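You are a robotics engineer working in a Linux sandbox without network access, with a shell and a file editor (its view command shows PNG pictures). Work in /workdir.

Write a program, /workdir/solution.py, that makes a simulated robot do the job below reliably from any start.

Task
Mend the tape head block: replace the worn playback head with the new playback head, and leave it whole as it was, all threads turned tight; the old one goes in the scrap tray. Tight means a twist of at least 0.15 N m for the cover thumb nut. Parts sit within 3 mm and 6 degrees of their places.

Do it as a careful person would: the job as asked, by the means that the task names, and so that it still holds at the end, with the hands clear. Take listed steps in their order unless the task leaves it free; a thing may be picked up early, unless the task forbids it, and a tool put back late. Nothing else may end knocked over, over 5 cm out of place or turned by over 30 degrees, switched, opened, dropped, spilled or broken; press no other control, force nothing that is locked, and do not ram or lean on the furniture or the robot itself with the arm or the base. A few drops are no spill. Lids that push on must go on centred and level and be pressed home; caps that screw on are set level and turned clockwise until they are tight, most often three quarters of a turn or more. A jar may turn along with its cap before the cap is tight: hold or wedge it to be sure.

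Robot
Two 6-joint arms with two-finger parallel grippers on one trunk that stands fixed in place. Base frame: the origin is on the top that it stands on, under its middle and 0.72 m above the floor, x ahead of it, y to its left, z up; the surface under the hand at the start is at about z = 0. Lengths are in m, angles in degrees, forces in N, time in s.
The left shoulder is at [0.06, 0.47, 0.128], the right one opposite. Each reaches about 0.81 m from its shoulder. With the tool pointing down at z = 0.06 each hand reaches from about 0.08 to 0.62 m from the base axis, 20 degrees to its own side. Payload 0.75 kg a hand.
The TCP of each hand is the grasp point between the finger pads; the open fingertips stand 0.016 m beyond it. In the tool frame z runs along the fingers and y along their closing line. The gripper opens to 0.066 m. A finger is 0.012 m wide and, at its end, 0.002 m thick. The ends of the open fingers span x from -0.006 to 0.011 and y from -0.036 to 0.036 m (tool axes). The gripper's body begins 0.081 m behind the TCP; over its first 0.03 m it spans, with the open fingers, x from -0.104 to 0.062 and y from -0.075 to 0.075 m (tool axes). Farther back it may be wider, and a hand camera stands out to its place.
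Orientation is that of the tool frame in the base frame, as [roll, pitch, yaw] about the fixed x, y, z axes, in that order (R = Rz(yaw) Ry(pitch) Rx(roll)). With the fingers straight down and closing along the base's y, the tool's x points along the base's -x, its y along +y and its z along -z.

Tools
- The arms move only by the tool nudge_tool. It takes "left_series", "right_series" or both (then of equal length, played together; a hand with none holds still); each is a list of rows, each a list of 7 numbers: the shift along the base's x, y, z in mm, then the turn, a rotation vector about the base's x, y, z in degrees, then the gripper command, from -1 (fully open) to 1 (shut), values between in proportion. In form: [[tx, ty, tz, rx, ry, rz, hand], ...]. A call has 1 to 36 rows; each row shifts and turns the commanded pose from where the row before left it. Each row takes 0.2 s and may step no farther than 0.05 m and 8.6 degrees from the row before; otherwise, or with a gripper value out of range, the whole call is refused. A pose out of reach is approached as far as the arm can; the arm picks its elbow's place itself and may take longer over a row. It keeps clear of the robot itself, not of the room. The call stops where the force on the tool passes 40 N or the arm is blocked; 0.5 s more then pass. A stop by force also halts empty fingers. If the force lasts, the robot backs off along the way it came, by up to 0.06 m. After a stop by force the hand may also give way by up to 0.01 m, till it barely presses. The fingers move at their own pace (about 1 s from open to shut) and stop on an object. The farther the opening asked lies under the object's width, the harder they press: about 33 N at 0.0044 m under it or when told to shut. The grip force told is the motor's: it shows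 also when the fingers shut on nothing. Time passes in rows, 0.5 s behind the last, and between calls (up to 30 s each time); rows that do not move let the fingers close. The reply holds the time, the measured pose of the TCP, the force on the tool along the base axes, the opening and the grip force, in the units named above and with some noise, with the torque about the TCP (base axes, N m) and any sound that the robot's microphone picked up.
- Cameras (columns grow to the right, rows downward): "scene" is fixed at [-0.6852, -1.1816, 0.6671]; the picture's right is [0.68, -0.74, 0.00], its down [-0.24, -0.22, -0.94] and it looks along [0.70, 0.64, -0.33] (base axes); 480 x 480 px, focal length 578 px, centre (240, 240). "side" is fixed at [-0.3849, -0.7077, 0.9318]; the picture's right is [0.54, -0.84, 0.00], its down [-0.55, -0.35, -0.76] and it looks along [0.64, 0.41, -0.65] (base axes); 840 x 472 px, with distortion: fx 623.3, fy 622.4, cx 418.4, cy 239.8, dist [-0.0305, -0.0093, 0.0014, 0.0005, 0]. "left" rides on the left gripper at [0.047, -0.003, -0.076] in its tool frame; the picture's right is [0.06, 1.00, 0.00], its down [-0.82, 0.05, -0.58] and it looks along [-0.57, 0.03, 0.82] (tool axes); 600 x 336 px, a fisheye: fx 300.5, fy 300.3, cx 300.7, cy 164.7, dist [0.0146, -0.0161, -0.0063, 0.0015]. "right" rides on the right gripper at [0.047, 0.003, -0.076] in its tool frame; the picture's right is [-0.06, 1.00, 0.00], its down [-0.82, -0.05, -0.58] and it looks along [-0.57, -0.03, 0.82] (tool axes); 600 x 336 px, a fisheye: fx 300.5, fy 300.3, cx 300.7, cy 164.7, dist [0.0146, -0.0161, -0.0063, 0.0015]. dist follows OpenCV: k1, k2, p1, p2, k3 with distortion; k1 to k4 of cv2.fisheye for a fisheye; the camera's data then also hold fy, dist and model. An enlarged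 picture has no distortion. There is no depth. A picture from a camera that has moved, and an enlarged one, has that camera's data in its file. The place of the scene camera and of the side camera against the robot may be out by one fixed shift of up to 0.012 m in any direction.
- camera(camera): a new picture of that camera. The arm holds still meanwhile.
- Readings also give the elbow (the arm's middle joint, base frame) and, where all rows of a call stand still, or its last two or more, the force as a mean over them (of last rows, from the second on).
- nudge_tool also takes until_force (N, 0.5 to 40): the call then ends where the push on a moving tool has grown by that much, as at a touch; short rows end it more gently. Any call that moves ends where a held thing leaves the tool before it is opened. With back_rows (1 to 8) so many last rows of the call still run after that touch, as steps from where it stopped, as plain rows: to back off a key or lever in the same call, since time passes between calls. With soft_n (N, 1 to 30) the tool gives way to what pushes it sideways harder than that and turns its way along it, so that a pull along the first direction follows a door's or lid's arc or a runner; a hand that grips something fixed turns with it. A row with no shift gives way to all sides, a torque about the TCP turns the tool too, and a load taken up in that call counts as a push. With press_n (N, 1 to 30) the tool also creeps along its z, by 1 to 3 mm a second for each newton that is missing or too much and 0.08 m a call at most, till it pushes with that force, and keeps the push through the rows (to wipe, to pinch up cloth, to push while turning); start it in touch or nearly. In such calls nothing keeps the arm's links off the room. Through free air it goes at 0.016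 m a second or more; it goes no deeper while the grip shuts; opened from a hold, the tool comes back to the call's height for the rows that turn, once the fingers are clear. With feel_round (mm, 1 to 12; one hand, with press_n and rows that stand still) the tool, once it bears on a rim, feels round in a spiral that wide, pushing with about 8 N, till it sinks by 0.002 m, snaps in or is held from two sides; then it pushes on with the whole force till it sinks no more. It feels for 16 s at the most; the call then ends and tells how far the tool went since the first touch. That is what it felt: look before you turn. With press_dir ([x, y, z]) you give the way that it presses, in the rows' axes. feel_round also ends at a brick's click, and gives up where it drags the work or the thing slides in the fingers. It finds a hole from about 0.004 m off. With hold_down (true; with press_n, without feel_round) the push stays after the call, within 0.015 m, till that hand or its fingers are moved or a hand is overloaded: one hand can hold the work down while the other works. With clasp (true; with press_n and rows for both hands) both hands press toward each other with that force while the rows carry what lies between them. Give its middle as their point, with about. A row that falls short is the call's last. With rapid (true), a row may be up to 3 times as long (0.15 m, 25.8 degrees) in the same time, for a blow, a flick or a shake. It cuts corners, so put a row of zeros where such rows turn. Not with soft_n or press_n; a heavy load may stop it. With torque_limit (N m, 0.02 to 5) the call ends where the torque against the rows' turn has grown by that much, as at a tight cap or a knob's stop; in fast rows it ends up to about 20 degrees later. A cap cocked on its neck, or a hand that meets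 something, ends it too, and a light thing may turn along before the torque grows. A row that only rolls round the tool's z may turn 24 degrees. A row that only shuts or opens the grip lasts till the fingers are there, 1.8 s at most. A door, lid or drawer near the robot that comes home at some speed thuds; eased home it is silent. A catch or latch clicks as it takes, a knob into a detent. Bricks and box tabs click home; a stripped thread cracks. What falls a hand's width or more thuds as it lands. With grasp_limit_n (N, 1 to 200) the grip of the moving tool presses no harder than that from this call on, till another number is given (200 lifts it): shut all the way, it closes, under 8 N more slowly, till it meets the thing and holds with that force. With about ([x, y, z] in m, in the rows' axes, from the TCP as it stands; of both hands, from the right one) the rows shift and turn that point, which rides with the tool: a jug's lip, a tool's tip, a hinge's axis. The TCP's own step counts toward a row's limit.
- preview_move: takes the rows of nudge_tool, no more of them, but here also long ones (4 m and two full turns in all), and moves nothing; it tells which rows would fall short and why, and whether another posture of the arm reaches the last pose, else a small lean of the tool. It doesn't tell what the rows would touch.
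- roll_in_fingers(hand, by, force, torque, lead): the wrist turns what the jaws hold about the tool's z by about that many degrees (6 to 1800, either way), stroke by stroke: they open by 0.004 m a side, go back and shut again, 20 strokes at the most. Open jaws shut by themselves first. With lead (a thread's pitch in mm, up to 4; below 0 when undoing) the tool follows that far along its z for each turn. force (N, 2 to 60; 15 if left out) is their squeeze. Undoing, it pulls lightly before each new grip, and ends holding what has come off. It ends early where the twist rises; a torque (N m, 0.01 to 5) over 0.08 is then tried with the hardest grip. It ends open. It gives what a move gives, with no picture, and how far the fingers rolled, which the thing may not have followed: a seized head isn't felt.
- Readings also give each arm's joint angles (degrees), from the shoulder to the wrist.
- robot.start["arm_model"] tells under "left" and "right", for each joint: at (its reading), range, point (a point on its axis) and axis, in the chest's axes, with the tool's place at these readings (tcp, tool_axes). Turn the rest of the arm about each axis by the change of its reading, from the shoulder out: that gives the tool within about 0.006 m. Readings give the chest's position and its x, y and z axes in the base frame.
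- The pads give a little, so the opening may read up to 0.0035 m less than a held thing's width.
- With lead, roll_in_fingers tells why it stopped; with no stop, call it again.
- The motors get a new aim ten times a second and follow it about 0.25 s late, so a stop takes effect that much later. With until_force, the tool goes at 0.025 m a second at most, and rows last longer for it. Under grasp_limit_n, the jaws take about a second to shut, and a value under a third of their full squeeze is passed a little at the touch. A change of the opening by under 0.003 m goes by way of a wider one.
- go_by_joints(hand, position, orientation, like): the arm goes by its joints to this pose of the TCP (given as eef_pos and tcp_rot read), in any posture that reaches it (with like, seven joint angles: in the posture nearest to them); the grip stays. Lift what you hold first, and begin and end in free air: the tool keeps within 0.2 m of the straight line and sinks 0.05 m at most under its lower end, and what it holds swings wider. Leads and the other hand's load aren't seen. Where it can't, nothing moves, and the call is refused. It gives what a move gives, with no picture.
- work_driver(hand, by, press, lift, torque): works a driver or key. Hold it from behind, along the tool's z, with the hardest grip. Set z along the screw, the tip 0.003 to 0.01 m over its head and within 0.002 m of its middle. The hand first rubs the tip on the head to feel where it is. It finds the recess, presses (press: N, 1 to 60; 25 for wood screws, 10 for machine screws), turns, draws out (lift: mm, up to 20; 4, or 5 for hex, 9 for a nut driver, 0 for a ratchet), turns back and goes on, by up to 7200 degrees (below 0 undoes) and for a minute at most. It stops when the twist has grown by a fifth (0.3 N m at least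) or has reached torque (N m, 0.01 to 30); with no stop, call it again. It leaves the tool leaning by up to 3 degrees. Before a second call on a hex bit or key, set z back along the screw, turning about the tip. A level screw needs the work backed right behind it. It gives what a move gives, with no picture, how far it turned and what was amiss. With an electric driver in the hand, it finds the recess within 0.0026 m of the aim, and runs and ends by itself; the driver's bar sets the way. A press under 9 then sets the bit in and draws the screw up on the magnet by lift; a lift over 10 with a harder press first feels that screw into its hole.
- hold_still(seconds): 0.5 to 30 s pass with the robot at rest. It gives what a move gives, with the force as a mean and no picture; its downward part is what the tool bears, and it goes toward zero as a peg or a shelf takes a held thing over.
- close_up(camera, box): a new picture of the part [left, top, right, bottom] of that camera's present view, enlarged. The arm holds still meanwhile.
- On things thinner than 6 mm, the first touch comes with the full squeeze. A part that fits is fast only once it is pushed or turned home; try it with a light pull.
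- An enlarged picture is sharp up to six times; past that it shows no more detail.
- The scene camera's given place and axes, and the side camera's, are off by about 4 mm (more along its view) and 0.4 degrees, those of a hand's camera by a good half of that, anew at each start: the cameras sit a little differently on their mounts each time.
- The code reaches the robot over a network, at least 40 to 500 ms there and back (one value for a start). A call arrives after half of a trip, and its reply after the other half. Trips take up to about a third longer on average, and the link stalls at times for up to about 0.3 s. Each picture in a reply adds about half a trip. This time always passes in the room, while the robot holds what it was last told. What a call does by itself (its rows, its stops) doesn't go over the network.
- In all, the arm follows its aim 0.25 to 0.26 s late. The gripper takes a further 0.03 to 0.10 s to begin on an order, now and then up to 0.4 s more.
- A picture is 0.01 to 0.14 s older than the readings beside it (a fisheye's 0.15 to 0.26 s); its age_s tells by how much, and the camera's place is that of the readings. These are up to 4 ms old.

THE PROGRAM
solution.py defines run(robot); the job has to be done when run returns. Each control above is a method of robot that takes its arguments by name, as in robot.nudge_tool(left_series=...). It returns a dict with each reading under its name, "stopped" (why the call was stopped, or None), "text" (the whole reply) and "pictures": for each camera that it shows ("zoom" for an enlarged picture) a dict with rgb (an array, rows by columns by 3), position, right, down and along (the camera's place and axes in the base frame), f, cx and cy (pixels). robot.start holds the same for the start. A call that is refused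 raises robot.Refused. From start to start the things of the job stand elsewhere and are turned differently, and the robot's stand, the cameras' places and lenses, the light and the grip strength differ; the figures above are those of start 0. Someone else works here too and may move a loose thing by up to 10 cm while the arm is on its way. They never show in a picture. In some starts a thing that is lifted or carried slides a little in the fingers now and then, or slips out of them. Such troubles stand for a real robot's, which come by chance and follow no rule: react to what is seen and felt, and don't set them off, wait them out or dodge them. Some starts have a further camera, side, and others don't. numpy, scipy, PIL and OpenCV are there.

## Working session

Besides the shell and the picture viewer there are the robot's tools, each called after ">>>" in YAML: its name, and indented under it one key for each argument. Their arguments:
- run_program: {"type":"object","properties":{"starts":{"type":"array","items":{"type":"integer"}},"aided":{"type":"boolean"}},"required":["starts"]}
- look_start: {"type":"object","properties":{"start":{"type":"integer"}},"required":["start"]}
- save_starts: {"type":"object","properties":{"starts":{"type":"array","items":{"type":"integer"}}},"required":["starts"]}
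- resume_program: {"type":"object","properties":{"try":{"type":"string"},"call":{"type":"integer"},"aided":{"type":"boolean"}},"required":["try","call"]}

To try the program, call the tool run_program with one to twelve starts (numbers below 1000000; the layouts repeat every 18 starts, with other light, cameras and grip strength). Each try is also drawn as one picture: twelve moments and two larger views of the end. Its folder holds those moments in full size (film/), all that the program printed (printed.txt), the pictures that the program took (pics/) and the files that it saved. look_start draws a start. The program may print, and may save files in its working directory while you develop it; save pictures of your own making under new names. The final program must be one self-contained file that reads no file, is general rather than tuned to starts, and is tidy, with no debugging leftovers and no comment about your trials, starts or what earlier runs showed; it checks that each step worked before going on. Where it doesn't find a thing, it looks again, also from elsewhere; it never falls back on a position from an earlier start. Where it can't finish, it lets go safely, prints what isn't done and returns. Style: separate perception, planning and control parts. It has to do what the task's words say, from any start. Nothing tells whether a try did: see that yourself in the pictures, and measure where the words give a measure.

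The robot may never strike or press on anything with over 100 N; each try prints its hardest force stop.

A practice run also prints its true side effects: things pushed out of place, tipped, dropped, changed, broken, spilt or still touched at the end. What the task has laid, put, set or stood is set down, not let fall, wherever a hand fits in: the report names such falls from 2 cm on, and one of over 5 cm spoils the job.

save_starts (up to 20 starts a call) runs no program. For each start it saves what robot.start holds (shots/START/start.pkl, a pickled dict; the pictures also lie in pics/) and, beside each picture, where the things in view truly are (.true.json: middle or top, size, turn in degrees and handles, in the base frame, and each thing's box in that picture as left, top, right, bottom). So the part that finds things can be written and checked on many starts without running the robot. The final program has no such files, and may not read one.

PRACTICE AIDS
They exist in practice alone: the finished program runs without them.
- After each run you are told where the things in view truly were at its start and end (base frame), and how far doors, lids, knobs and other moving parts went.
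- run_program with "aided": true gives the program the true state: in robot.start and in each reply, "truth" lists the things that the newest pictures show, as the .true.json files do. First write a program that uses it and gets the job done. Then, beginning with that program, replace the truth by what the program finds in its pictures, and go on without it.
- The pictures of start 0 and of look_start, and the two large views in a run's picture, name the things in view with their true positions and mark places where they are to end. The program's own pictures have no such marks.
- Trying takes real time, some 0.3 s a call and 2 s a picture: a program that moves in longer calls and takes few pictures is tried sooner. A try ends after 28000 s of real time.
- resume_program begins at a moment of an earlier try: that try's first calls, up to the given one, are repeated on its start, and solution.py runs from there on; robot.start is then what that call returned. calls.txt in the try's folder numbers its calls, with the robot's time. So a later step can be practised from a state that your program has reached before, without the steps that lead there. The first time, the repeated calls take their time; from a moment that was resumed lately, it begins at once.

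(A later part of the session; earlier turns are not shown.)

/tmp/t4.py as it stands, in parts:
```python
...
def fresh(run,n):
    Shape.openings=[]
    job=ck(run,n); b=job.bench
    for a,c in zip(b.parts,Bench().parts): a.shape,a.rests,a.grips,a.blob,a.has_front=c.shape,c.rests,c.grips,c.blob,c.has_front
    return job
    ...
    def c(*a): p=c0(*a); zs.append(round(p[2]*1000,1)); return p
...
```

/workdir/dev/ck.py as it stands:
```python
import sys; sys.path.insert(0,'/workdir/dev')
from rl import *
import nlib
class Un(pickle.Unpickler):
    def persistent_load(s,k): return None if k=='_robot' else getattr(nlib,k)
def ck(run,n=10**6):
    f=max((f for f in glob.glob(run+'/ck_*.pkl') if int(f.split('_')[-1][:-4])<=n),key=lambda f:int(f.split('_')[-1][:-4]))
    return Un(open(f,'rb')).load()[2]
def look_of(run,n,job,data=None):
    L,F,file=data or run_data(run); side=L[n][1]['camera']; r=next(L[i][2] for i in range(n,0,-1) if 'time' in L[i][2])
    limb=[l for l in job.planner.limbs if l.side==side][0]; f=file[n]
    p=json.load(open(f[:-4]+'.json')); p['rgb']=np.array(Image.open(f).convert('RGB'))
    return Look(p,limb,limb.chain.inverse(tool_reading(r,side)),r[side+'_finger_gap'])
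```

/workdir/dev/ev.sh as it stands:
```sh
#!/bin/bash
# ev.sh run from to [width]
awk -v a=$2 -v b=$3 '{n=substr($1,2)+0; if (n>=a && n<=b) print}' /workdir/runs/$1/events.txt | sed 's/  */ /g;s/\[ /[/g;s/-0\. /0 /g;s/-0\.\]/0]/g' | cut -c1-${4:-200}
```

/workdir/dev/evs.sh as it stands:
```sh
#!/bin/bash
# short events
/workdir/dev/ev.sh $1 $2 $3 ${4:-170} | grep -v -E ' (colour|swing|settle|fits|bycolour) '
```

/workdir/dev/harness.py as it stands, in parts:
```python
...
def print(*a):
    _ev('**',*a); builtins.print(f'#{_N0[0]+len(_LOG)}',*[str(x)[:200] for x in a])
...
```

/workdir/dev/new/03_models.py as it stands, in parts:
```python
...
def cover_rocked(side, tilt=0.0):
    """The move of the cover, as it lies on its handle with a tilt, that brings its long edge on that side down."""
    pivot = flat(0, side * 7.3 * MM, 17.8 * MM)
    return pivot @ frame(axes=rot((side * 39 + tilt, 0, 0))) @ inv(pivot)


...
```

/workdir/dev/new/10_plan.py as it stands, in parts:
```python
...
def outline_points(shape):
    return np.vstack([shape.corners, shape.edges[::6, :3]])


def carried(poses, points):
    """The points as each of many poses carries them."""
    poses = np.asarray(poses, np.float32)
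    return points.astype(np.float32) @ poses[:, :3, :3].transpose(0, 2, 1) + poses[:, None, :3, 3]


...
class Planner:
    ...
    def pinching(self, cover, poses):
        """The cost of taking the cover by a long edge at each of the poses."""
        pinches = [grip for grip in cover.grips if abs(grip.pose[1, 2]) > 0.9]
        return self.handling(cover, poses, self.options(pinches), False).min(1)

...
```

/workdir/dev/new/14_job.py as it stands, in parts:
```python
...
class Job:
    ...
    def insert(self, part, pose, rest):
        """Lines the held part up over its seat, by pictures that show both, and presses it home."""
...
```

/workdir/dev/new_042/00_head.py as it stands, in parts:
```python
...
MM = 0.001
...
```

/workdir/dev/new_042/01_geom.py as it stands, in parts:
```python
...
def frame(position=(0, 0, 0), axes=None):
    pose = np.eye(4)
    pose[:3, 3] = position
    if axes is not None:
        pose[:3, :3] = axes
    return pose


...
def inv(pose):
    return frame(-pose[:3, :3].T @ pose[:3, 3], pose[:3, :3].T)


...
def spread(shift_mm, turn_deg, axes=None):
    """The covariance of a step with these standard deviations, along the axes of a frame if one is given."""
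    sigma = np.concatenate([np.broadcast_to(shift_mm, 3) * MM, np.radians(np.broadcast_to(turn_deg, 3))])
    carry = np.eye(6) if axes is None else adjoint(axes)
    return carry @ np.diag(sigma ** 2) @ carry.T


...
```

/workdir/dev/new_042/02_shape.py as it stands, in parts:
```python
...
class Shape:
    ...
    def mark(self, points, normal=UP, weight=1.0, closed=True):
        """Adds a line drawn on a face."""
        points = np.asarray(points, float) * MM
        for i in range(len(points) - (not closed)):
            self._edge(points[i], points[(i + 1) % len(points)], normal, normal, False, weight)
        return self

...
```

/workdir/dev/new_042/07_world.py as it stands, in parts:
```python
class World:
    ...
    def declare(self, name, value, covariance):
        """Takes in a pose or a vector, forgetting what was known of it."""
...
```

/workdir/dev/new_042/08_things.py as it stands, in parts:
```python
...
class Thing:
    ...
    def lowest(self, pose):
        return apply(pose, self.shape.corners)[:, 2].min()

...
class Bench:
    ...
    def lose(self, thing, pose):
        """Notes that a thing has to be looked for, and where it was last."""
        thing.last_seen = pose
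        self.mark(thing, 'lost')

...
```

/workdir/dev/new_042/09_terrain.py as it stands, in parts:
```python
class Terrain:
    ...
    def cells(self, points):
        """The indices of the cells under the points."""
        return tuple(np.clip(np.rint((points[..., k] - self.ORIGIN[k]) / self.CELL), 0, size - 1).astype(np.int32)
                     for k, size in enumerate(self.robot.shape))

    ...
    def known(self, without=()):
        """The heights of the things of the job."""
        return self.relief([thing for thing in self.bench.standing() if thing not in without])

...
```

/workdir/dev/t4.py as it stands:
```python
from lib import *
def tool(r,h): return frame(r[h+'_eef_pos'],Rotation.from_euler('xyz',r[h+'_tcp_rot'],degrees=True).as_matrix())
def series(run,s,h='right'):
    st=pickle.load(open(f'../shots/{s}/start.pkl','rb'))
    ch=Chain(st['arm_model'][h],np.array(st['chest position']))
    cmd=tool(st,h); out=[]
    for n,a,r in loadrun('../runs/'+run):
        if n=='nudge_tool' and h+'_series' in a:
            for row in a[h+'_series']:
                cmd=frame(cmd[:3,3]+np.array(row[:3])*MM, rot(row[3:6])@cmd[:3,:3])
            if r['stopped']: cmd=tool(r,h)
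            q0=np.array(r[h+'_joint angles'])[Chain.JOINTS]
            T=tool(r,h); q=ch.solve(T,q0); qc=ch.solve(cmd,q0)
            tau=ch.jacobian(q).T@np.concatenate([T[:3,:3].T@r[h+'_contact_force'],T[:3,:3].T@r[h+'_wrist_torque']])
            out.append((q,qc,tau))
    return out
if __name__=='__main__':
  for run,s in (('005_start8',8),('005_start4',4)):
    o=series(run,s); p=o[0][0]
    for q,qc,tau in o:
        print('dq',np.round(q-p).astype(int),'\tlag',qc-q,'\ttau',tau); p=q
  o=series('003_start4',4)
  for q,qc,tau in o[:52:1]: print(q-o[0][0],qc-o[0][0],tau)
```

```bash
cd /workdir; cat dev/new/13_eyes.py dev/new/12_hands.py
```

```text
# ======================================================================================================================
# Control: looking
# ======================================================================================================================

class Eyes:
    """Moves the cameras to find things, and keeps the bench up to date with what they show."""
    LOOKOUTS = ((0.22, 0.2, 0), (0.2, 0.27, -55), (0.24, 0.3, 40))  # x, y and heading of the left hand

    def __init__(self, bench, terrain, planner, hands):
        self.bench, self.terrain, self.planner, self.hands = bench, terrain, planner, hands
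        self.world = bench.world
        self.outlook = []

    def survey(self, lookout):
        """Takes wide pictures of the whole table with both cameras."""
        x, y, heading = lookout
        self.outlook = []
        for limb in self.planner.limbs:
            arm, side = self.hands.use(limb), np.sign(limb.chain.shoulder[1])
            arm.opening = arm.OPEN
            for lean in (-26, -2, 22):
                self.hands.go(hand_pose((x, side * y, 0.3), side * heading, lean))
                self.outlook.append(arm.look(wide=True))
            if limb.table_colour is None:
                limb.table_colour = commonest_colour(self.outlook[-3:])

    def look_at(self, spot, distance, taken=(), limb=None, along=None):
        """Takes a picture of a spot from another side than the looks taken so far, at best along a direction."""
        postures = {key: value for key, value in self.hands.postures().items() if limb in (None, key)}
        limb, pose = self.planner.viewpoint(spot, distance, taken, postures, along)
        arm = self.hands.use(limb)
        arm.opening = arm.OPEN
        self.hands.go(pose)
        return arm.look()

    def calibrate(self, limb):
        """Measures where a camera sits from the fingers in its pictures, and its arm's errors from the block."""
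        block, taken = self.bench.block, []
        for _ in range(2):
            look = self.look_at(apply(self.bench.pose(block), 0.04 * UP), 0.2, taken, limb)
            guess, covariance = self.world.expect(limb.sight_of_fingers)
            look.blocked[:] = False
            fit = search(look, finger_shape(look.gap), guess, 2 * covariance + spread(0.3, 0.02))
            if fit.support > 0.5:
                self.world.learn(limb.sight_of_fingers, Fit(fit.pose, fit.covariance + spread(0.2, 0.05)))
            look.block_fingers(inv(self.world[limb.mount]), look.gap)
            self.confirm(block, look)
            taken.append(look)

    def _follow(self, look, name, shape, model, slacks, sure, gain, screens=()):
        """Updates a pose by a fit near where it is expected, giving it more slack till the fit is sure.

        A fit with more slack counts only if it gains that much support. Tells whether the picture shows the shape.
        """
        guess, covariance = self.world.expect(model)
        best, needed = Fit(guess, covariance), None
        for slack in slacks:
            fit = search(look, shape, guess, 2 * (covariance + slack) + spread(0.5, 0.2), screens)
            if needed is None or fit.support * min(1, fit.length / (best.length + 1)) > best.support + gain:
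                best, needed = fit, slack
            if best.support > sure:
                break
        if best.support > 0.7 * sure:
            self.world.loosen(name, needed)
            self.world.learn(model, best)
            return True
        return False

    def _screens(self, look, thing):
        """The shapes that may hide a thing, with their poses in the camera's frame."""
        screens = [(other.shape, inv(look.camera) @ self.bench.pose(other))
                   for other in self.bench.standing() if other is not thing]
        if self.hands.part:
            screens.append((self.hands.part.shape, inv(self.world[look.limb.mount]) @ self.hands.in_hand))
        return screens

    def track(self, thing, look):
        """Updates a thing's pose from a picture; tells whether the picture shows it about where it was."""
        look.limb.moved_to(look.angles)
        turn = 100 * MM / thing.size.max()
        level = frame(axes=self.world[thing.name][:3, :3].T)
        slacks = [spread((shift, shift, 0), (0, 0, shift * turn / 1.5), level) for shift in (0.3, 5)]
        model = look.limb.sight_of(thing.name, look.angles)
        sure = 0.66 if thing is self.bench.block else 0.52
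        return self._follow(look, thing.name, thing.shape, model, slacks, sure, 0.05, self._screens(look, thing))

    def confirm(self, thing, look):
        if not self.track(thing, look):
            self.bench.lose(thing, self.world[thing.name])
            raise Trouble(f'the {thing.name} is not where it was')

    def review(self, thing):
        """Looks whether a thing is still in its place, and else leaves it to be searched for when it is needed."""
        pose = self.bench.pose(thing)
        with suppress(OutOfSight):
            if self.track(thing, self.look_at(apply(pose, thing.middle), 0.16)):
                return
        self.terrain.occupy(pose[:3, 3])
        self.bench.lose(thing, pose)

    def see_held(self, look):
        """Updates the held part's pose, which may have slid in the fingers."""
        self.hands.check_hold()
        pads = inv(self.hands.in_hand) @ PADS
        slacks = [spread((sideways, 0.05, down), (0.1, tilt, 0.1), pads)
                  for sideways, down, tilt in ((0.15, 0.15, 0.4), (0.7, 4, 1), (3.5, 3.5, 6))]
        self._follow(look, 'held', self.hands.part.shape, look.limb.sight_of_held('held'), slacks, 0.58, 0.24)

    def shows_bare(self, look, part, pose):
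        """Whether the picture shows nothing but table where the held part is to lie."""
        corners = apply(pose, part.shape.corners)
        steps = [np.arange(low - 8 * MM, high + 8 * MM, 3 * MM) for low, high in zip(corners.min(0), corners.max(0))]
        points = plane_grid(*steps[:2], 0.0)
        edges, shown = look.at(look.outlines(), points)
        near = part.shape.hides(apply(inv(pose), pose[:3, 3] + UP), apply(inv(pose), points.reshape(-1, 3)), 8 * MM)
        into_part = inv(self.hands.held_pose)
        hidden = part.shape.hides(apply(into_part, look.camera[:3, 3]), apply(into_part, points.reshape(-1, 3)), 4 * MM)
        return np.sum((shown & (edges > 0.5)).ravel() & near & ~hidden) < 12

    def seating(self, part, expected, doubt):
        """A part's pose against its seat, as pictures from two sides show it; None if it is not there.

        The doubt is that in the height, in millimetres, of the pose at which it is expected. A part that also fits
        its seat turned by a quarter is seen from the front, and counts as turned if that explains the pictures better.
        """
        bench, looks, blocks = self.bench, [], []
        others, turns = bench.block_without(part), range(0, 360, 90) if part.has_front else [0]
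        for _ in range(2):
            pose = bench.pose(bench.block) @ part.seat @ expected
            along = pose[:3, 1] if part.has_front and not looks else None
            looks.append(self.look_at(apply(pose, part.middle), 0.15, looks, along=along))
            self.confirm(bench.block, looks[-1])
            blocks.append(inv(looks[-1].camera) @ bench.pose(bench.block))

        def measured(turn):
            fits = []
            start = part.seat @ expected @ flat(0, 0, 0, turn)
            self.world.declare('seating', start, spread((1, 1, doubt), (1.5, 1.5, 3)))
            for look, block in zip(looks, blocks):
                def model(values):
                    return block @ values['seating'], {'seating': np.eye(6)}
                guess, covariance = self.world.expect(model)
                fits.append(search(look, part.shape, guess, covariance + spread(0.4, 0.3), [(others, block)]))
                self.world.learn(model, Fit(fits[-1].pose, fits[-1].covariance + spread(0.2, 0.2)))
            return sum(fit.evidence for fit in fits) - 6 * bool(turn), fits, inv(part.seat) @ self.world['seating']
        _, fits, offset = max(map(measured, turns), key=lambda result: result[0])
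        return offset if np.mean([fit.support for fit in fits]) > 0.4 else None

    def find(self, thing):
        """Looks for a lost thing: where it was last, round about there, and then all over the table."""
        ways, tried = [self._examine] * (thing is not self.bench.cover) + [self._examine_aslant] * bool(thing.blob), []
        for spot in self._leads(thing, tried):
            with suppress(OutOfSight):
                if all(np.linalg.norm(spot - old) > 0.015 for old in tried) and any(way(thing, spot) for way in ways):
                    return
            tried.append(spot)
        raise Trouble(f'the {thing.name} was not found')

    def _floors(self, thing, spot, radius):
        """The heights of the broad level surfaces near a spot that the thing may lie on."""
        bench, floors = self.bench, [0.0]
        if thing in bench.parts and np.linalg.norm((spot - bench.pose(bench.block)[:3, 3])[:2]) < radius + 0.12:
            floors += [0.016] + [0.062] * (bench.cover.state == 'seated')
        return floors

    def _sweep(self, look, thing, centre, radius, avoided=()):
        heights = self.terrain.known([thing])

        def allowed(points):
            gaps = [np.linalg.norm(points - spot, axis=2) > 0.015 for spot in avoided]
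            return np.all([np.abs(heights[self.terrain.cells(points)] - centre[2]) < 0.012, *gaps], 0)
        return Sweep(look, thing, centre, radius, allowed)

    def _leads(self, thing, tried):
        """Spots, on the surface under it, where the thing may be."""
        if thing.last_seen is not None:
            last = apply(thing.last_seen, thing.middle) * [1, 1, 0]
            if thing.lowest(thing.last_seen) < 0.008 or thing is self.bench.cover:
                yield last
            yield from self._leads_round(thing, last, tried, 3)
        for index, lookout in enumerate(self.LOOKOUTS):
            if index or thing.last_seen is not None:
                self.survey(lookout)
            for rank, spot in enumerate(self.terrain.leads(thing, self.outlook)[:3] * [1, 1, 0]):
                yield spot
                if rank == 0:
                    yield from self._leads_round(thing, spot, tried, 2)

    def _leads_round(self, thing, centre, tried, count):
        """The likeliest spot round a centre, in each of so many looks."""
        taken = []
        with suppress(OutOfSight):
            for _ in range(count):
                taken.append(self.look_at(centre, 0.26, taken))
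                found = []
                for floor in self._floors(thing, centre, 0.14):
                    scores, poses = self._sweep(taken[-1], thing, centre + floor * UP, 0.14, tried).places(thing.lies())
                    found.append((scores.max(), apply(poses[scores.argmax()], thing.middle) * [1, 1, 0] + floor * UP))
                score, spot = max(found, key=lambda pair: pair[0])
                if score > 0.012:
                    yield spot

    def _fit_roughly(self, look, thing, pose):
        prior = spread((3, 3, 7), (3.5, 3.5, 4), frame(thing.middle, pose[:3, :3].T))
        return search(look, thing.shape, inv(look.camera) @ pose, prior, self._screens(look, thing))

    def _examine(self, thing, spot):
        """Looks at a spot from three sides, and takes the thing's pose from the pictures if they show it there."""
        size, looks, sweeps, swept = thing.size.max(), [], [], []
        for _ in range(3):
            looks.append(self.look_at(spot + UP * thing.size[2] / 2, 0.13 + 0.55 * size, looks))
            sweeps.append(self._sweep(looks[-1], thing, spot, 0.025 + 0.45 * size))
            swept.append(sweeps[-1].places(thing.lies()))
            best = swept[-1][1][swept[-1][0].argmax()]
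            if len(looks) == 1 and self._fit_roughly(looks[0], thing, best).support < 0.27:
                return False
            spot = np.append(apply(best, thing.middle)[:2], spot[2])
        merit, fits, poses = self._contest(thing, looks, swept)
        if thing in (self.bench.worn, self.bench.new) and np.median([fit.support for fit in fits]) < 0.62:
            leaning = self._contest(thing, looks, [sweep.places(thing.lies(lean=20)) for sweep in sweeps])
            if leaning[0] > merit + 5:
                merit, fits, poses = leaning
        tilt = 4 if poses[0][2, 2] < 0.99 else 0.5 if thing in self.bench.parts else 0.05
        return np.isfinite(merit) and self._adopt(thing, looks, fits, poses, spot[2], tilt)

    def _contest(self, thing, looks, swept):
        """Fits the likeliest of the swept ways to lie; gives the winner's merit, and its fit and pose in each look."""
        scores, poses = zip(*swept)
        total, rivals, results = np.sum(scores, 0), [], []
        for index in np.argsort(-total):
            distinct = all(apart(poses[0][index], poses[0][other])[1] > 40 for other in rivals)
            if distinct and len(rivals) < 8 and (not rivals or total[index] > 0.6 * total.max()):
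                rivals.append(index)
        for index in rivals:
            fits = [self._fit_roughly(look, thing, pose[index]) for look, pose in zip(looks, poses)]
            middle = crossing(looks, [apply(fit.pose, thing.middle) for fit in fits])
            sunk = apply(poses[0][index], thing.middle)[2] - middle[2]
            merit = sum(fit.evidence for fit in fits) + 150 * total[index] - min(excess(sunk - 1.5 * MM, MM), 20)
            upturned = poses[0][index][2, 2] < -0.99 and np.median([fit.support for fit in fits]) > 0.5
            if thing.colour and thing is not self.bench.block and not upturned and max(
                    look.colour_share(thing, fit.pose) for look, fit in zip(looks, fits)) < 0.25:
                merit = -np.inf
            results.append((merit, fits, [pose[index] for pose in poses]))
        return max(results, key=lambda result: result[0])

    def _examine_aslant(self, part, spot):
        """The same for a part that may lean on other things, beginning with the patch of its colour."""
        looks, spot = [], spot + 0.025 * UP
        for _ in range(3):
            looks.append(self.look_at(spot, 0.13 + 0.55 * part.size.max(), looks))
            agreement, pose = fit_colour(looks, part.colour, part.blob, spot)
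            if agreement < 0.1:
                return False
            spot = pose[:3, 3]
        if part.last_seen is not None and pose[:3, 0] @ part.last_seen[:3, 0] < 0:
            pose = pose @ flat(0, 0, 0, 180)
        levers = np.maximum(np.roll(part.size, 1), np.roll(part.size, 2))
        prior = spread(3, np.maximum(np.degrees(4.5 * MM / levers), 2), frame(part.middle))
        for _ in range(2):
            rivals = [([search(look, part.shape, inv(look.camera) @ pose @ twin, prior, self._screens(look, part))
                        for look in looks], twin) for twin in part.blob.twins]
            fits, twin = max(rivals, key=lambda rival: sum(fit.evidence for fit in rival[0]))
            poses = [look.camera @ fit.pose for look, fit in zip(looks, fits)]
            pose = poses[np.argmax([fit.evidence for fit in fits])] @ inv(twin)
        return self._adopt(part, looks, fits, poses, 0.0, 4)

    def _adopt(self, thing, looks, fits, poses, floor, tilt):
        """Takes in a thing that was found, with that much doubt in its tilt.

        The looks together tell whether it lies on the floor or on something.
        """
        first = int(np.argmax([fit.support for fit in fits]))
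        pose, small = poses[first], thing in self.bench.parts
        expected = thing.last_seen is not None and apart(thing.last_seen, pose)[0] < 0.03
        least = 0.55 if thing is self.bench.shield else 0.38 if thing.colour or expected else 0.48
        if np.median([fit.support for fit in fits]) < least:
            return False
        level = frame(axes=pose[:3, :3].T)
        self.world.declare(thing.name, pose, spread((20, 20, 7 if small else 0.3), (tilt, tilt, 8), level))
        looks[first].limb.moved_to(looks[first].angles)
        self.world.learn(looks[first].limb.sight_of(thing.name, looks[first].angles), fits[first])
        if not any([self.track(thing, look) for look in looks if look is not looks[first]]):
            return False
        sunk = floor - thing.lowest(self.world[thing.name])
        if small and sunk > -4 * MM:
            on_floor = Fit(raised(self.world[thing.name], sunk), spread((100, 100, 0.3), 30, level))
            self.world.learn(lambda values: (values[thing.name], {thing.name: np.eye(6)}), on_floor)
        middle = apply(self.world[thing.name], thing.middle)
        if small and not thing.blob and self.terrain.known([thing])[self.terrain.cells(middle)] > middle[2]:
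            return False
        self.bench.mark(thing, 'loose')
        self.terrain.explain(thing)
        return True
class Hands:
    """Both arms: one works, with or without a part in its fingers, while the other waits out of the way."""

    def __init__(self, link, bench, planner):
        self.bench, self.planner = bench, planner
        self.arms = {limb: Arm(link, limb) for limb in planner.limbs}
        self.arm, self.part, self.width = None, None, None

    @staticmethod
    def waiting_pose(arm):
        return hand_pose(arm.chain.shoulder * [1, 0.96, 0] + [0.2, 0, 0.33], 0)

    def withdraw(self):
        """Draws both arms in, and only then swings them aside, so that they cannot meet."""
        for arm in self.arms.values():
            arm.reset_aim()
        for kept in ([0, 5], []):
            for arm in self.arms.values():
                goal = arm.chain.inverse(self.waiting_pose(arm))
                goal[kept] = arm.angles[kept]
                arm.swing(paced(arm.chain, joint_line(arm.chain, [arm.angles, goal])))

    def use(self, limb):
        if self.arm is not self.arms[limb]:
            self.park()
            self.arm = self.arms[limb]
        return self.arm

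    def park(self):
        if self.arm:
            self.go(self.waiting_pose(self.arm))
            self.arm = None

    def go(self, pose):
        """Takes the working hand to a pose through free air."""
        points = hand_points(max(self.arm.gap, self.arm.opening))
        if self.part:
            points = np.vstack([points, apply(self.in_hand, outline_points(self.part.shape))])
        self.arm.swing(self.planner.route(self.arm.limb, self.arm.pose, pose, points))

    def postures(self):
        """For each arm its joint angles and the cost of turning to it."""
        return {limb: (arm.angles, 0 if self.arm in (arm, None) else 4) for limb, arm in self.arms.items()}

    @property
    def in_hand(self):
        """The held part's pose in the tool's frame."""
        return self.bench.world['held']

    @property
    def held_pose(self):
        return self.arm.pose @ self.in_hand

    @property
    def tip(self):
        """The foot of the held part, as a point on the tool."""
        return frame(self.in_hand[:3, 3])

    def hold(self):
        return (self.arm.limb, Grip(inv(self.in_hand), self.width)) if self.part else None

    def close_on(self, part, grip):
        """Shuts the fingers, which centre the part and set it square between them."""
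        shift = untwist(inv(self.arm.pose) @ self.bench.pose(part) @ grip.pose) * [1, 0, 1, 0, 1, 0]
        self.arm.set_fingers(0, grasp_limit_n=30)
        if abs(self.arm.gap - grip.width) > 3.5 * MM:
            gap = self.arm.gap
            self.arm.set_fingers(grip.width + 10 * MM)
            if part.state == 'loose':
                self.bench.lose(part, self.bench.pose(part))
            raise Trouble(f'the fingers closed to {gap:.4f} m instead of on the {part.name}')
        pose = twist(shift) @ inv(grip.pose)
        self.bench.world.declare('held', pose, spread((0.8, 0.3, 0.8), (0.5, 1.5, 1.0), inv(pose)))
        self.part, self.width = part, grip.width
        self.bench.mark(part, 'held')

    def still_holding(self):
        """Tells whether a part is in the fingers, and gives it up as lost if it has left them."""
        if self.part and self.arm.gap < max(self.width - 5 * MM, self.width / 2):
            self.bench.lose(self.part, self.held_pose)
            self.part = None
        return self.part is not None

    def check_hold(self):
        part = self.part
        if not self.still_holding():
            raise Trouble(f'the {part.name} has slipped out of the fingers')

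    def lower(self, tool, push=0.0):
        """Lowers the held part toward a pose of the tool till it bears on something; gives its height over that."""
        self.arm.descend(tool, self.tip, push)
        self.check_hold()
        return self.arm.height_over(tool)

    def let_go(self, clearance):
        """Opens the fingers by that much and draws them back."""
        self.arm.set_fingers(self.width + clearance)
        self.part = None
        self.back_off()

    def back_off(self):
        self.arm.retreat(drawn_back(self.arm.pose, 0.035))
```

```bash
cd /workdir; cat > /tmp/t20.py <<'EOF'
import sys; sys.path.insert(0,'/tmp')
from t4 import *
job=fresh('/workdir/runs/042_start294',150); b=job.bench; P=job.planner; c=b.cover
b.lose(b.new,b.world[b.new.name]); 
print('block', b.pose(b.block)[:3,3], Rotation.from_matrix(b.pose(b.block)[:3,:3]).as_euler('xyz',degrees=True))
for xyz,e in [((264.2,-52,18.9),(-139.3,-0.2,62.1)),((254.4,-44.4,19),(172.6,.7,-118.4)),((257.6,-46.2,18.3),(-143.2,0,59.5)),((251.5,-42.6,19.1),(-169.6,0.1,56.2)),((215.9,-98.5,19),(171.6,.5,-120.1)),((214.5,-111.1,18.7),(173.2,-.4,-124.2)),((178.4,-158.1,19.2),(171.2,.6,-118.4))]:
    pose=frame(np.array(xyz)*MM,Rotation.from_euler('xyz',e,degrees=True).as_matrix())
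    b.world.declare(c.name,pose,spread(1,1)); b.mark(c,'loose')
    tilt = np.degrees(np.arcsin(pose[2, 1]))
    ps=np.array([pose @ cover_rocked(side, tilt) for side in (-1, 1)])
    H=P.terrain.known([c])
    pts=carried(ps,outline_points(c.shape))
    print(xyz,e,'in block',(inv(b.pose(b.block))@pose)[:3,3].round(3),'tilt %.0f'%tilt,'pinch',P.pinching(c,ps).round(1),'pen',((H[P.terrain.cells(pts)]-pts[...,2]).max(1)*1000).round(), [Rotation.from_matrix(p[:3,:3]).as_euler('xyz',degrees=True).round() for p in ps], [round(c.lowest(p)*1000,1) for p in ps])
EOF
python3 /tmp/t20.py; dev/evs.sh 042_start294 100 400 | head -80
```

```text
block [ 0.17 -0.04 -0.  ] [   0.04   -0.   -123.37]
(264.2, -52, 18.9) (-139.3, -0.2, 62.1) in block [-0.04  0.09  0.02] tilt -41 pinch [ 2.8 41.9] pen [ 5. -1.] [array([141.,  -0.,  62.]), array([-141.,   -0.,   62.])] [np.float64(10.1), np.float64(0.5)]
(254.4, -44.4, 19) (172.6, 0.7, -118.4) in block [-0.04  0.07  0.02] tilt 7 pinch [inf 2.9] pen [ 1. 14.] [array([ 141.,    1., -118.]), array([-141.,    1., -118.])] [np.float64(-0.5), np.float64(1.4)]
(257.6, -46.2, 18.3) (-143.2, 0, 59.5) in block [-0.04  0.08  0.02] tilt -37 pinch [2.9 inf] pen [7. 0.] [array([141.,   0.,  60.]), array([-141.,    0.,   59.])] [np.float64(8.4), np.float64(-0.3)]
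(251.5, -42.6, 19.1) (-169.6, 0.1, 56.2) in block [-0.04  0.07  0.02] tilt -10 pinch [ 3. inf] pen [12. -0.] [array([141.,   0.,  56.]), array([-141.,    0.,   56.])] [np.float64(2.9), np.float64(0.2)]
(215.9, -98.5, 19) (171.6, 0.5, -120.1) in block [0.03 0.07 0.02] tilt 8 pinch [inf  3.] pen [ 0. 13.] [array([ 141.,    0., -120.]), array([-141.,    0., -120.])] [np.float64(-0.2), np.float64(1.9)]
(214.5, -111.1, 18.7) (173.2, -0.4, -124.2) in block [0.04 0.08 0.02] tilt 7 pinch [inf  3.] pen [ 0. 14.] [array([ 141.,   -0., -124.]), array([-141.,   -0., -124.])] [np.float64(-0.2), np.float64(1.5)]
(178.4, -158.1, 19.2) (171.2, 0.6, -118.4) in block [0.1  0.07 0.02] tilt 9 pinch [40.3  3.1] pen [ 0. 13.] [array([ 141.,    1., -118.]), array([-141.,    1., -118.])] [np.float64(-0.2), np.float64(2.0)]
#100 t309 see head block r True 0.65/391[0 0 0.7][0.1 0. -0.1] 0.65/391[0 0 0.7][0.1 0. -0.1] [169.7 -35.6 -0.3] yaw-123 up1.00
#105 t332 see head block r True 0.64/368[0.2 0. 0.6][0.1 0 0. ] 0.64/368[0.2 0. 0.6][0.1 0. 0. ] [169.7 -35.6 -0.3] yaw-123 up1.00
#108 t352 see head block r True 0.64/376[0.2 0.1 0.6][0.1 0. 0 ] 0.64/376[0.2 0.1 0.6][0.1 0. 0 ] [169.9 -35.7 -0.2] yaw-123 up1.00
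#111 t371 see head block r True 0.64/374[0.4 -0.1 0.3][0.1 0. 0. ] 0.65/374[0.4 -0.1 0.3][0.1 0 0. ] [169.7 -35.8 -0.2] yaw-123 up1.00
#115 t393 see head block r True 0.64/375[0.1 0 0.3][0. 0 0.] 0.64/376[0.1 0 0.3][0. 0 0.1] [169.8 -35.7 -0.2] yaw-123 up1.00
#118 t412 see head block r True 0.64/374[0.3 -0.2 0.4][0. 0.1 0. ] 0.64/374[0.3 -0.2 0.4][0. 0.1 0. ] [169.7 -35.8 -0.2] yaw-123 up1.00
#122 t419 see head block r True 0.77/512[0.4 0.1 0.4][0.1 -0.1 0 ] [169.7 -35.8 -0.2] yaw-123 up1.00
#124 t424 see head block r True 0.70/468[-0.4 0.7 0.6][0.1 0. 0.1] [170.1 -35.7 -0.2] yaw-123 up1.00
#124 t424 seating second nut 0.80/55[0.7 -0.3 1.5][0. -0.2 0 ] 0.72/53[0.6 -1.9 -2.6][0.3 0.1 0 ] [0.4 -0.3 7. 0.2 0 0 ]
#124 t424 plan second nut right final [120. -224. 0.] yaw-120 up1.00 grip z [0. 0. -1.] q [76. -3. 138. 0. 45. -14.] cpu3.1
#126 t432 see head block r True 0.68/507[0.9 0.3 0.2][-0.1 -0.1 0 ] [170. -36.1 -0.3] yaw-123 up1.00
#129 t436 see head block r True 0.64/379[-0.2 -0.3 0.3][-0.1 -0.1 0.1] 0.65/380[-0.2 -0.4 0.3][-0.1 -0.1 0.1] [170. -35.8 -0.3] yaw-123 up1.00
#133 t444 closed second nut 0.0209 33.0
#135 t446 see held r True 0.60/55[-0.3 0.1 -1.3][0.4 -0.8 0.1] [4. -0.1 19.1] yaw30 up-1.00
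#135 t446 plan second nut right final [120. -224. 0.] yaw-120 up1.00 grip z [0 0 -1.] q [76. -3. 138. 0. 45. -14.] cpu3.5
#137 t452 see held r True 0.58/55 0.62/55 0.64/54 [3.9 -0.2 19.1] yaw30 up-1.00
#143 t464 descend 0.0 -0.0,-0.0,8.9 0.4,-0.0,6.4 1.1,0.9,3.2 -0.0,0.4,1.0 -0.5,0.4,0.7 F [0, -2, -2, 6, 5]
#145 t467 STEP take off the cover cpu56
#145 t467 plan cover left final [444. 208. 0.] yaw-30 up1.00 grip z [0. 0. -1.] q [-34. 30. 87. 0. 63. -4.] cpu1.5
#148 t480 see head block l True 0.77/334[0.5 -0.6 -0.2][-0.2 0 -0.1] [169.7 -35.9 -0.3] yaw-123 up1.00
#151 t484 see head block l True 0.77/225[-0.2 -0.1 -0.2][-0.1 0.1 0. ] [169.8 -36. -0.3] yaw-123 up1.00
#154 t490 closed cover 0.0153 33.6
#156 t492 see held l True 0.79/114[-0.3 0.1 -0.5][0.1 0 -0.1] [3.1 0.1 21.9] yaw-180 up-1.00
#156 t492 plan cover left final [444. 208. 0.] yaw-30 up1.00 grip z [0 0 -1.] q [-34. 30. 87. 0 63. -4.] cpu1.3
#157 t492 ! [] stopped in row 8 (left hand): the held thing left the tool; the commanded pose is now the measured one
#158 t498 ** Could not take off the cover yet: stopped in row 8 (left hand): the held thing left the tool; the commanded pose is now the measured one.
#167 t521 see cover l True 0.68/144[-0.3 -0.3 -0.6][0.3 -0.2 0 ] [263.9 -51.8 19.2] yaw62 up-0.76
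#167 t521 see cover r True 0.72/192[0.3 0.8 0.3][0 0 0.] [264.2 -52. 18.8] yaw62 up-0.76
#167 t521 aslant cover [297.9 28.1 0. ] True [264.2 -52. 18.9] yaw62 up-0.76 [-139.3 -0.2 62.1] cpu6
#169 t527 see new head r False 0.02/60[0.1 -0.6 0.4][0 0 0] 0.22/61[8.5 -6.3 -1.2][0.1 0.1 -8.8] [307. -20.5 -0.4] yaw-18 up1.00
#169 t527 review new head lost
#171 t530 see first nut r True 0.72/49[-2.3 -1. -2.1][0 -0.1 0. ] [371.2 136.2 0 ] yaw-120 up1.00
#171 t530 review first nut loose
#173 t534 see cover r True 0.81/126[-1.6 0.4 -1.8][-0.2 -0.2 0.1] [264.4 -52.7 18.9] yaw62 up-0.76
#186 t558 descend 0 0.0,9.8,11.4 1.4,6.2,5.9 0.5,1.6,1.4 -1.5,1.7,1.0 -1.7,1.7,1.0 F [-2, -1, 5, 4, 2]
#193 t578 see cover r True 0.83/138[-0.7 0.2 -0.4][0 0.5 0.4] [254.4 -44.3 19.3] yaw-119 up-0.99
#193 t578 see cover r True 0.76/190[0. -0.2 -0.3][-0.4 -0.2 -0.2] [254.4 -44.4 19.3] yaw-118 up-0.99
#193 t578 aslant cover [259.2 -49.9 0. ] True [254.4 -44.4 19. ] yaw-118 up-0.99 [172.6 0.7 -118.4] cpu6
#195 t586 see cover r True 0.83/126[0.2 0.1 -0.6][0 0.1 0. ] [254.2 -44.4 19. ] yaw-118 up-0.99
#207 t609 descend 0 -0.1,1.9,14.9 -0.6,1.4,10.5 0.6,1.4,4.2 -1.1,-1.3,2.3 -1.5,-0.9,2.1 -1.8,-0.9,1.8 F [-1, -1, 0, 1, 0, 0]
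#214 t630 see cover r True 0.67/190[-0.1 -0.4 1. ][1.4 -0.2 0 ] [257.4 -46. 15.8] yaw60 up-0.80
#214 t630 see cover r True 0.66/171[0.2 -0.3 -0.5][-0.1 0.2 0 ] [257.5 -46. 16. ] yaw60 up-0.80
#214 t630 aslant cover [253.2 -43.8 0. ] True [257.6 -46.2 18.3] yaw59 up-0.80 [-143.2 0. 59.5] cpu10
#214 t630 pushing cover None cpu2
#214 t630 ** Could not take off the cover yet: no arm can take the cover to its place.
#218 t648 see cover r True 0.80/128[-0.1 0.5 -1.3][-0.1 0.3 -0.4] [257.9 -46.8 18.3] yaw60 up-0.80
#228 t667 descend 0 0.0,9.0,12.0 0.9,5.8,7.6 -0.1,2.6,3.6 -1.2,2.5,3.7 -1.3,2.5,3.7 F [-2, 1, 6, 6, 4]
#235 t688 see cover r True 0.76/139[0 0.3 -0.3][-0.9 -0.7 0.2] [251.9 -42.4 19.9] yaw56 up-0.97
#235 t688 see cover r True 0.82/203[-0.1 -0.5 -0.4][-2.7 0 0.1] [251.6 -42.4 20.1] yaw56 up-0.98
#235 t688 aslant cover [253.3 -44. 0. ] True [251.5 -42.6 19.1] yaw56 up-0.98 [-169.6 0.1 56.2] cpu10
#237 t697 see cover r True 0.93/126[-0.5 -0.6 -0.6][0.1 -0.2 0 ] [251.2 -42.5 19.1] yaw56 up-0.98
#247 t716 descend 0 0.1,2.8,14.7 0.4,1.8,10.7 1.3,1.3,5.5 -1.2,0.1,4.7 -1.8,-0.1,4.3 F [-1, -2, 2, 3, 4]
#254 t732 see cover r True 0.65/190[1. -0.1 0.8][0.6 -1. 0.2] [256.7 -46.3 17.6] yaw56 up-0.80
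#254 t732 see cover r True 0.76/148[0.7 -1.1 -0.6][0.4 -0.2 0.1] [256.9 -46.1 18.3] yaw56 up-0.79
#254 t732 aslant cover [249.8 -41.6 0. ] True [256.9 -46.2 18.5] yaw56 up-0.79 [-142.5 0. 56.1] cpu7
#254 t732 pushing cover ('left', array([-35. , -60.6, 0. ])) cpu2
#257 t749 see cover l True 0.55/174[-0.5 -0.2 0.1][0.1 -0.1 -0.2] [256.5 -46.3 18.6] yaw56 up-0.79
#264 t766 see head block l True 0.75/546[0 0.2 0.3][0 0. -0.1] [170. -36.9 -0.4] yaw-124 up1.00
#264 t766 review head block loose
#271 t785 see cover l True 0.72/179[-0.7 -0.9 -0.2][0.3 0. -0.2] [226. -104.3 17.9] yaw62 up-0.76
#271 t785 see cover r True 0.73/201[-0.6 -0.4 0.4][0. -0.1 0.1] [225.6 -104.4 17.9] yaw62 up-0.76
#271 t785 aslant cover [221.8 -95.2 0. ] True [225.6 -104.4 18.6] yaw62 up-0.76 [-139.4 0.1 61.6] cpu6
#273 t792 see cover r True 0.86/127[-1.1 0.1 -1.6][-0.1 -0.1 0.1] [225.6 -105. 18.7] yaw62 up-0.76
#287 t818 descend 0 0.1,9.8,11.4 0.8,5.9,6.9 1.2,1.3,2.4 -0.6,1.0,1.5 -0.6,1.0,1.5 F [-1, 0, 4, 6, 4]
#294 t839 see cover r True 0.72/139[0.5 0.4 0.1][-0.1 0.2 0.2] [216.1 -98.6 19.4] yaw-120 up-0.99
#294 t839 see cover r True 0.84/206[-0.1 0.4 -0.3][-0.1 -0.2 -0.2] [215.9 -98.4 19.5] yaw-120 up-0.99
#294 t839 aslant cover [220.4 -102.2 0. ] True [215.9 -98.5 19. ] yaw-120 up-0.99 [171.6 0.5 -120.1] cpu7
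#296 t846 see cover r True 0.85/127[0.3 -0.1 -0.2][-0.1 0.1 0. ] [215.9 -98.6 19. ] yaw-120 up-0.99
#307 t867 descend 0 -0.1,2.2,14.8 2.1,-0.6,9.0 -1.0,-1.6,3.9 -1.8,-2.6,3.1 -2.0,-2.6,2.9 F [0, 1, 4, 2, 1]
#314 t884 see cover r True 0.68/201[-1.3 0.6 2.4][-0.9 -0.7 0.2] [222.7 -102.6 18.3] yaw-121 up-0.74
#314 t884 see cover r True 0.69/194[0.9 0.2 -1.3][0.7 -0.1 0.1] [222.6 -103.4 18.4] yaw-121 up-0.74
#314 t884 aslant cover [214.8 -97.8 0. ] True [223.1 -103.5 19.9] yaw-121 up-0.74 [137.8 -0.6 -120.9] cpu8
#314 t884 pushing cover ('right', array([30., 52., 0.])) cpu2
#316 t895 see cover r True 0.67/190[-0.5 0.2 0.4][-0.1 -0.2 0 ] [222.9 -103.4 19.9] yaw-121 up-0.74
#328 t920 see head block r True 0.65/566[0.1 1. 0.6][0. 0.1 -0.1] 0.66/566[0. 1. 0.5][0. 0.1 -0.1] [170. -37.3 -0.3] yaw-124 up1.00
#328 t920 review head block loose
#334 t936 see cover r True 0.66/203[0. 0.2 -1.1][-1. 0 0.1] [254.6 -62.1 18.9] yaw49 up-0.79
#334 t936 see cover r True 0.77/185[-0.7 0.6 -0.9][-0.4 0 0 ] [254.5 -62.6 18.7] yaw49 up-0.79
#334 t936 aslant cover [242.6 -57. 0. ] True [254.5 -62.6 18.6] yaw49 up-0.79 [-142.1 0.1 48.9] cpu8
#334 t936 ** Could not take off the cover yet: no arm can take the cover to its place.
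```

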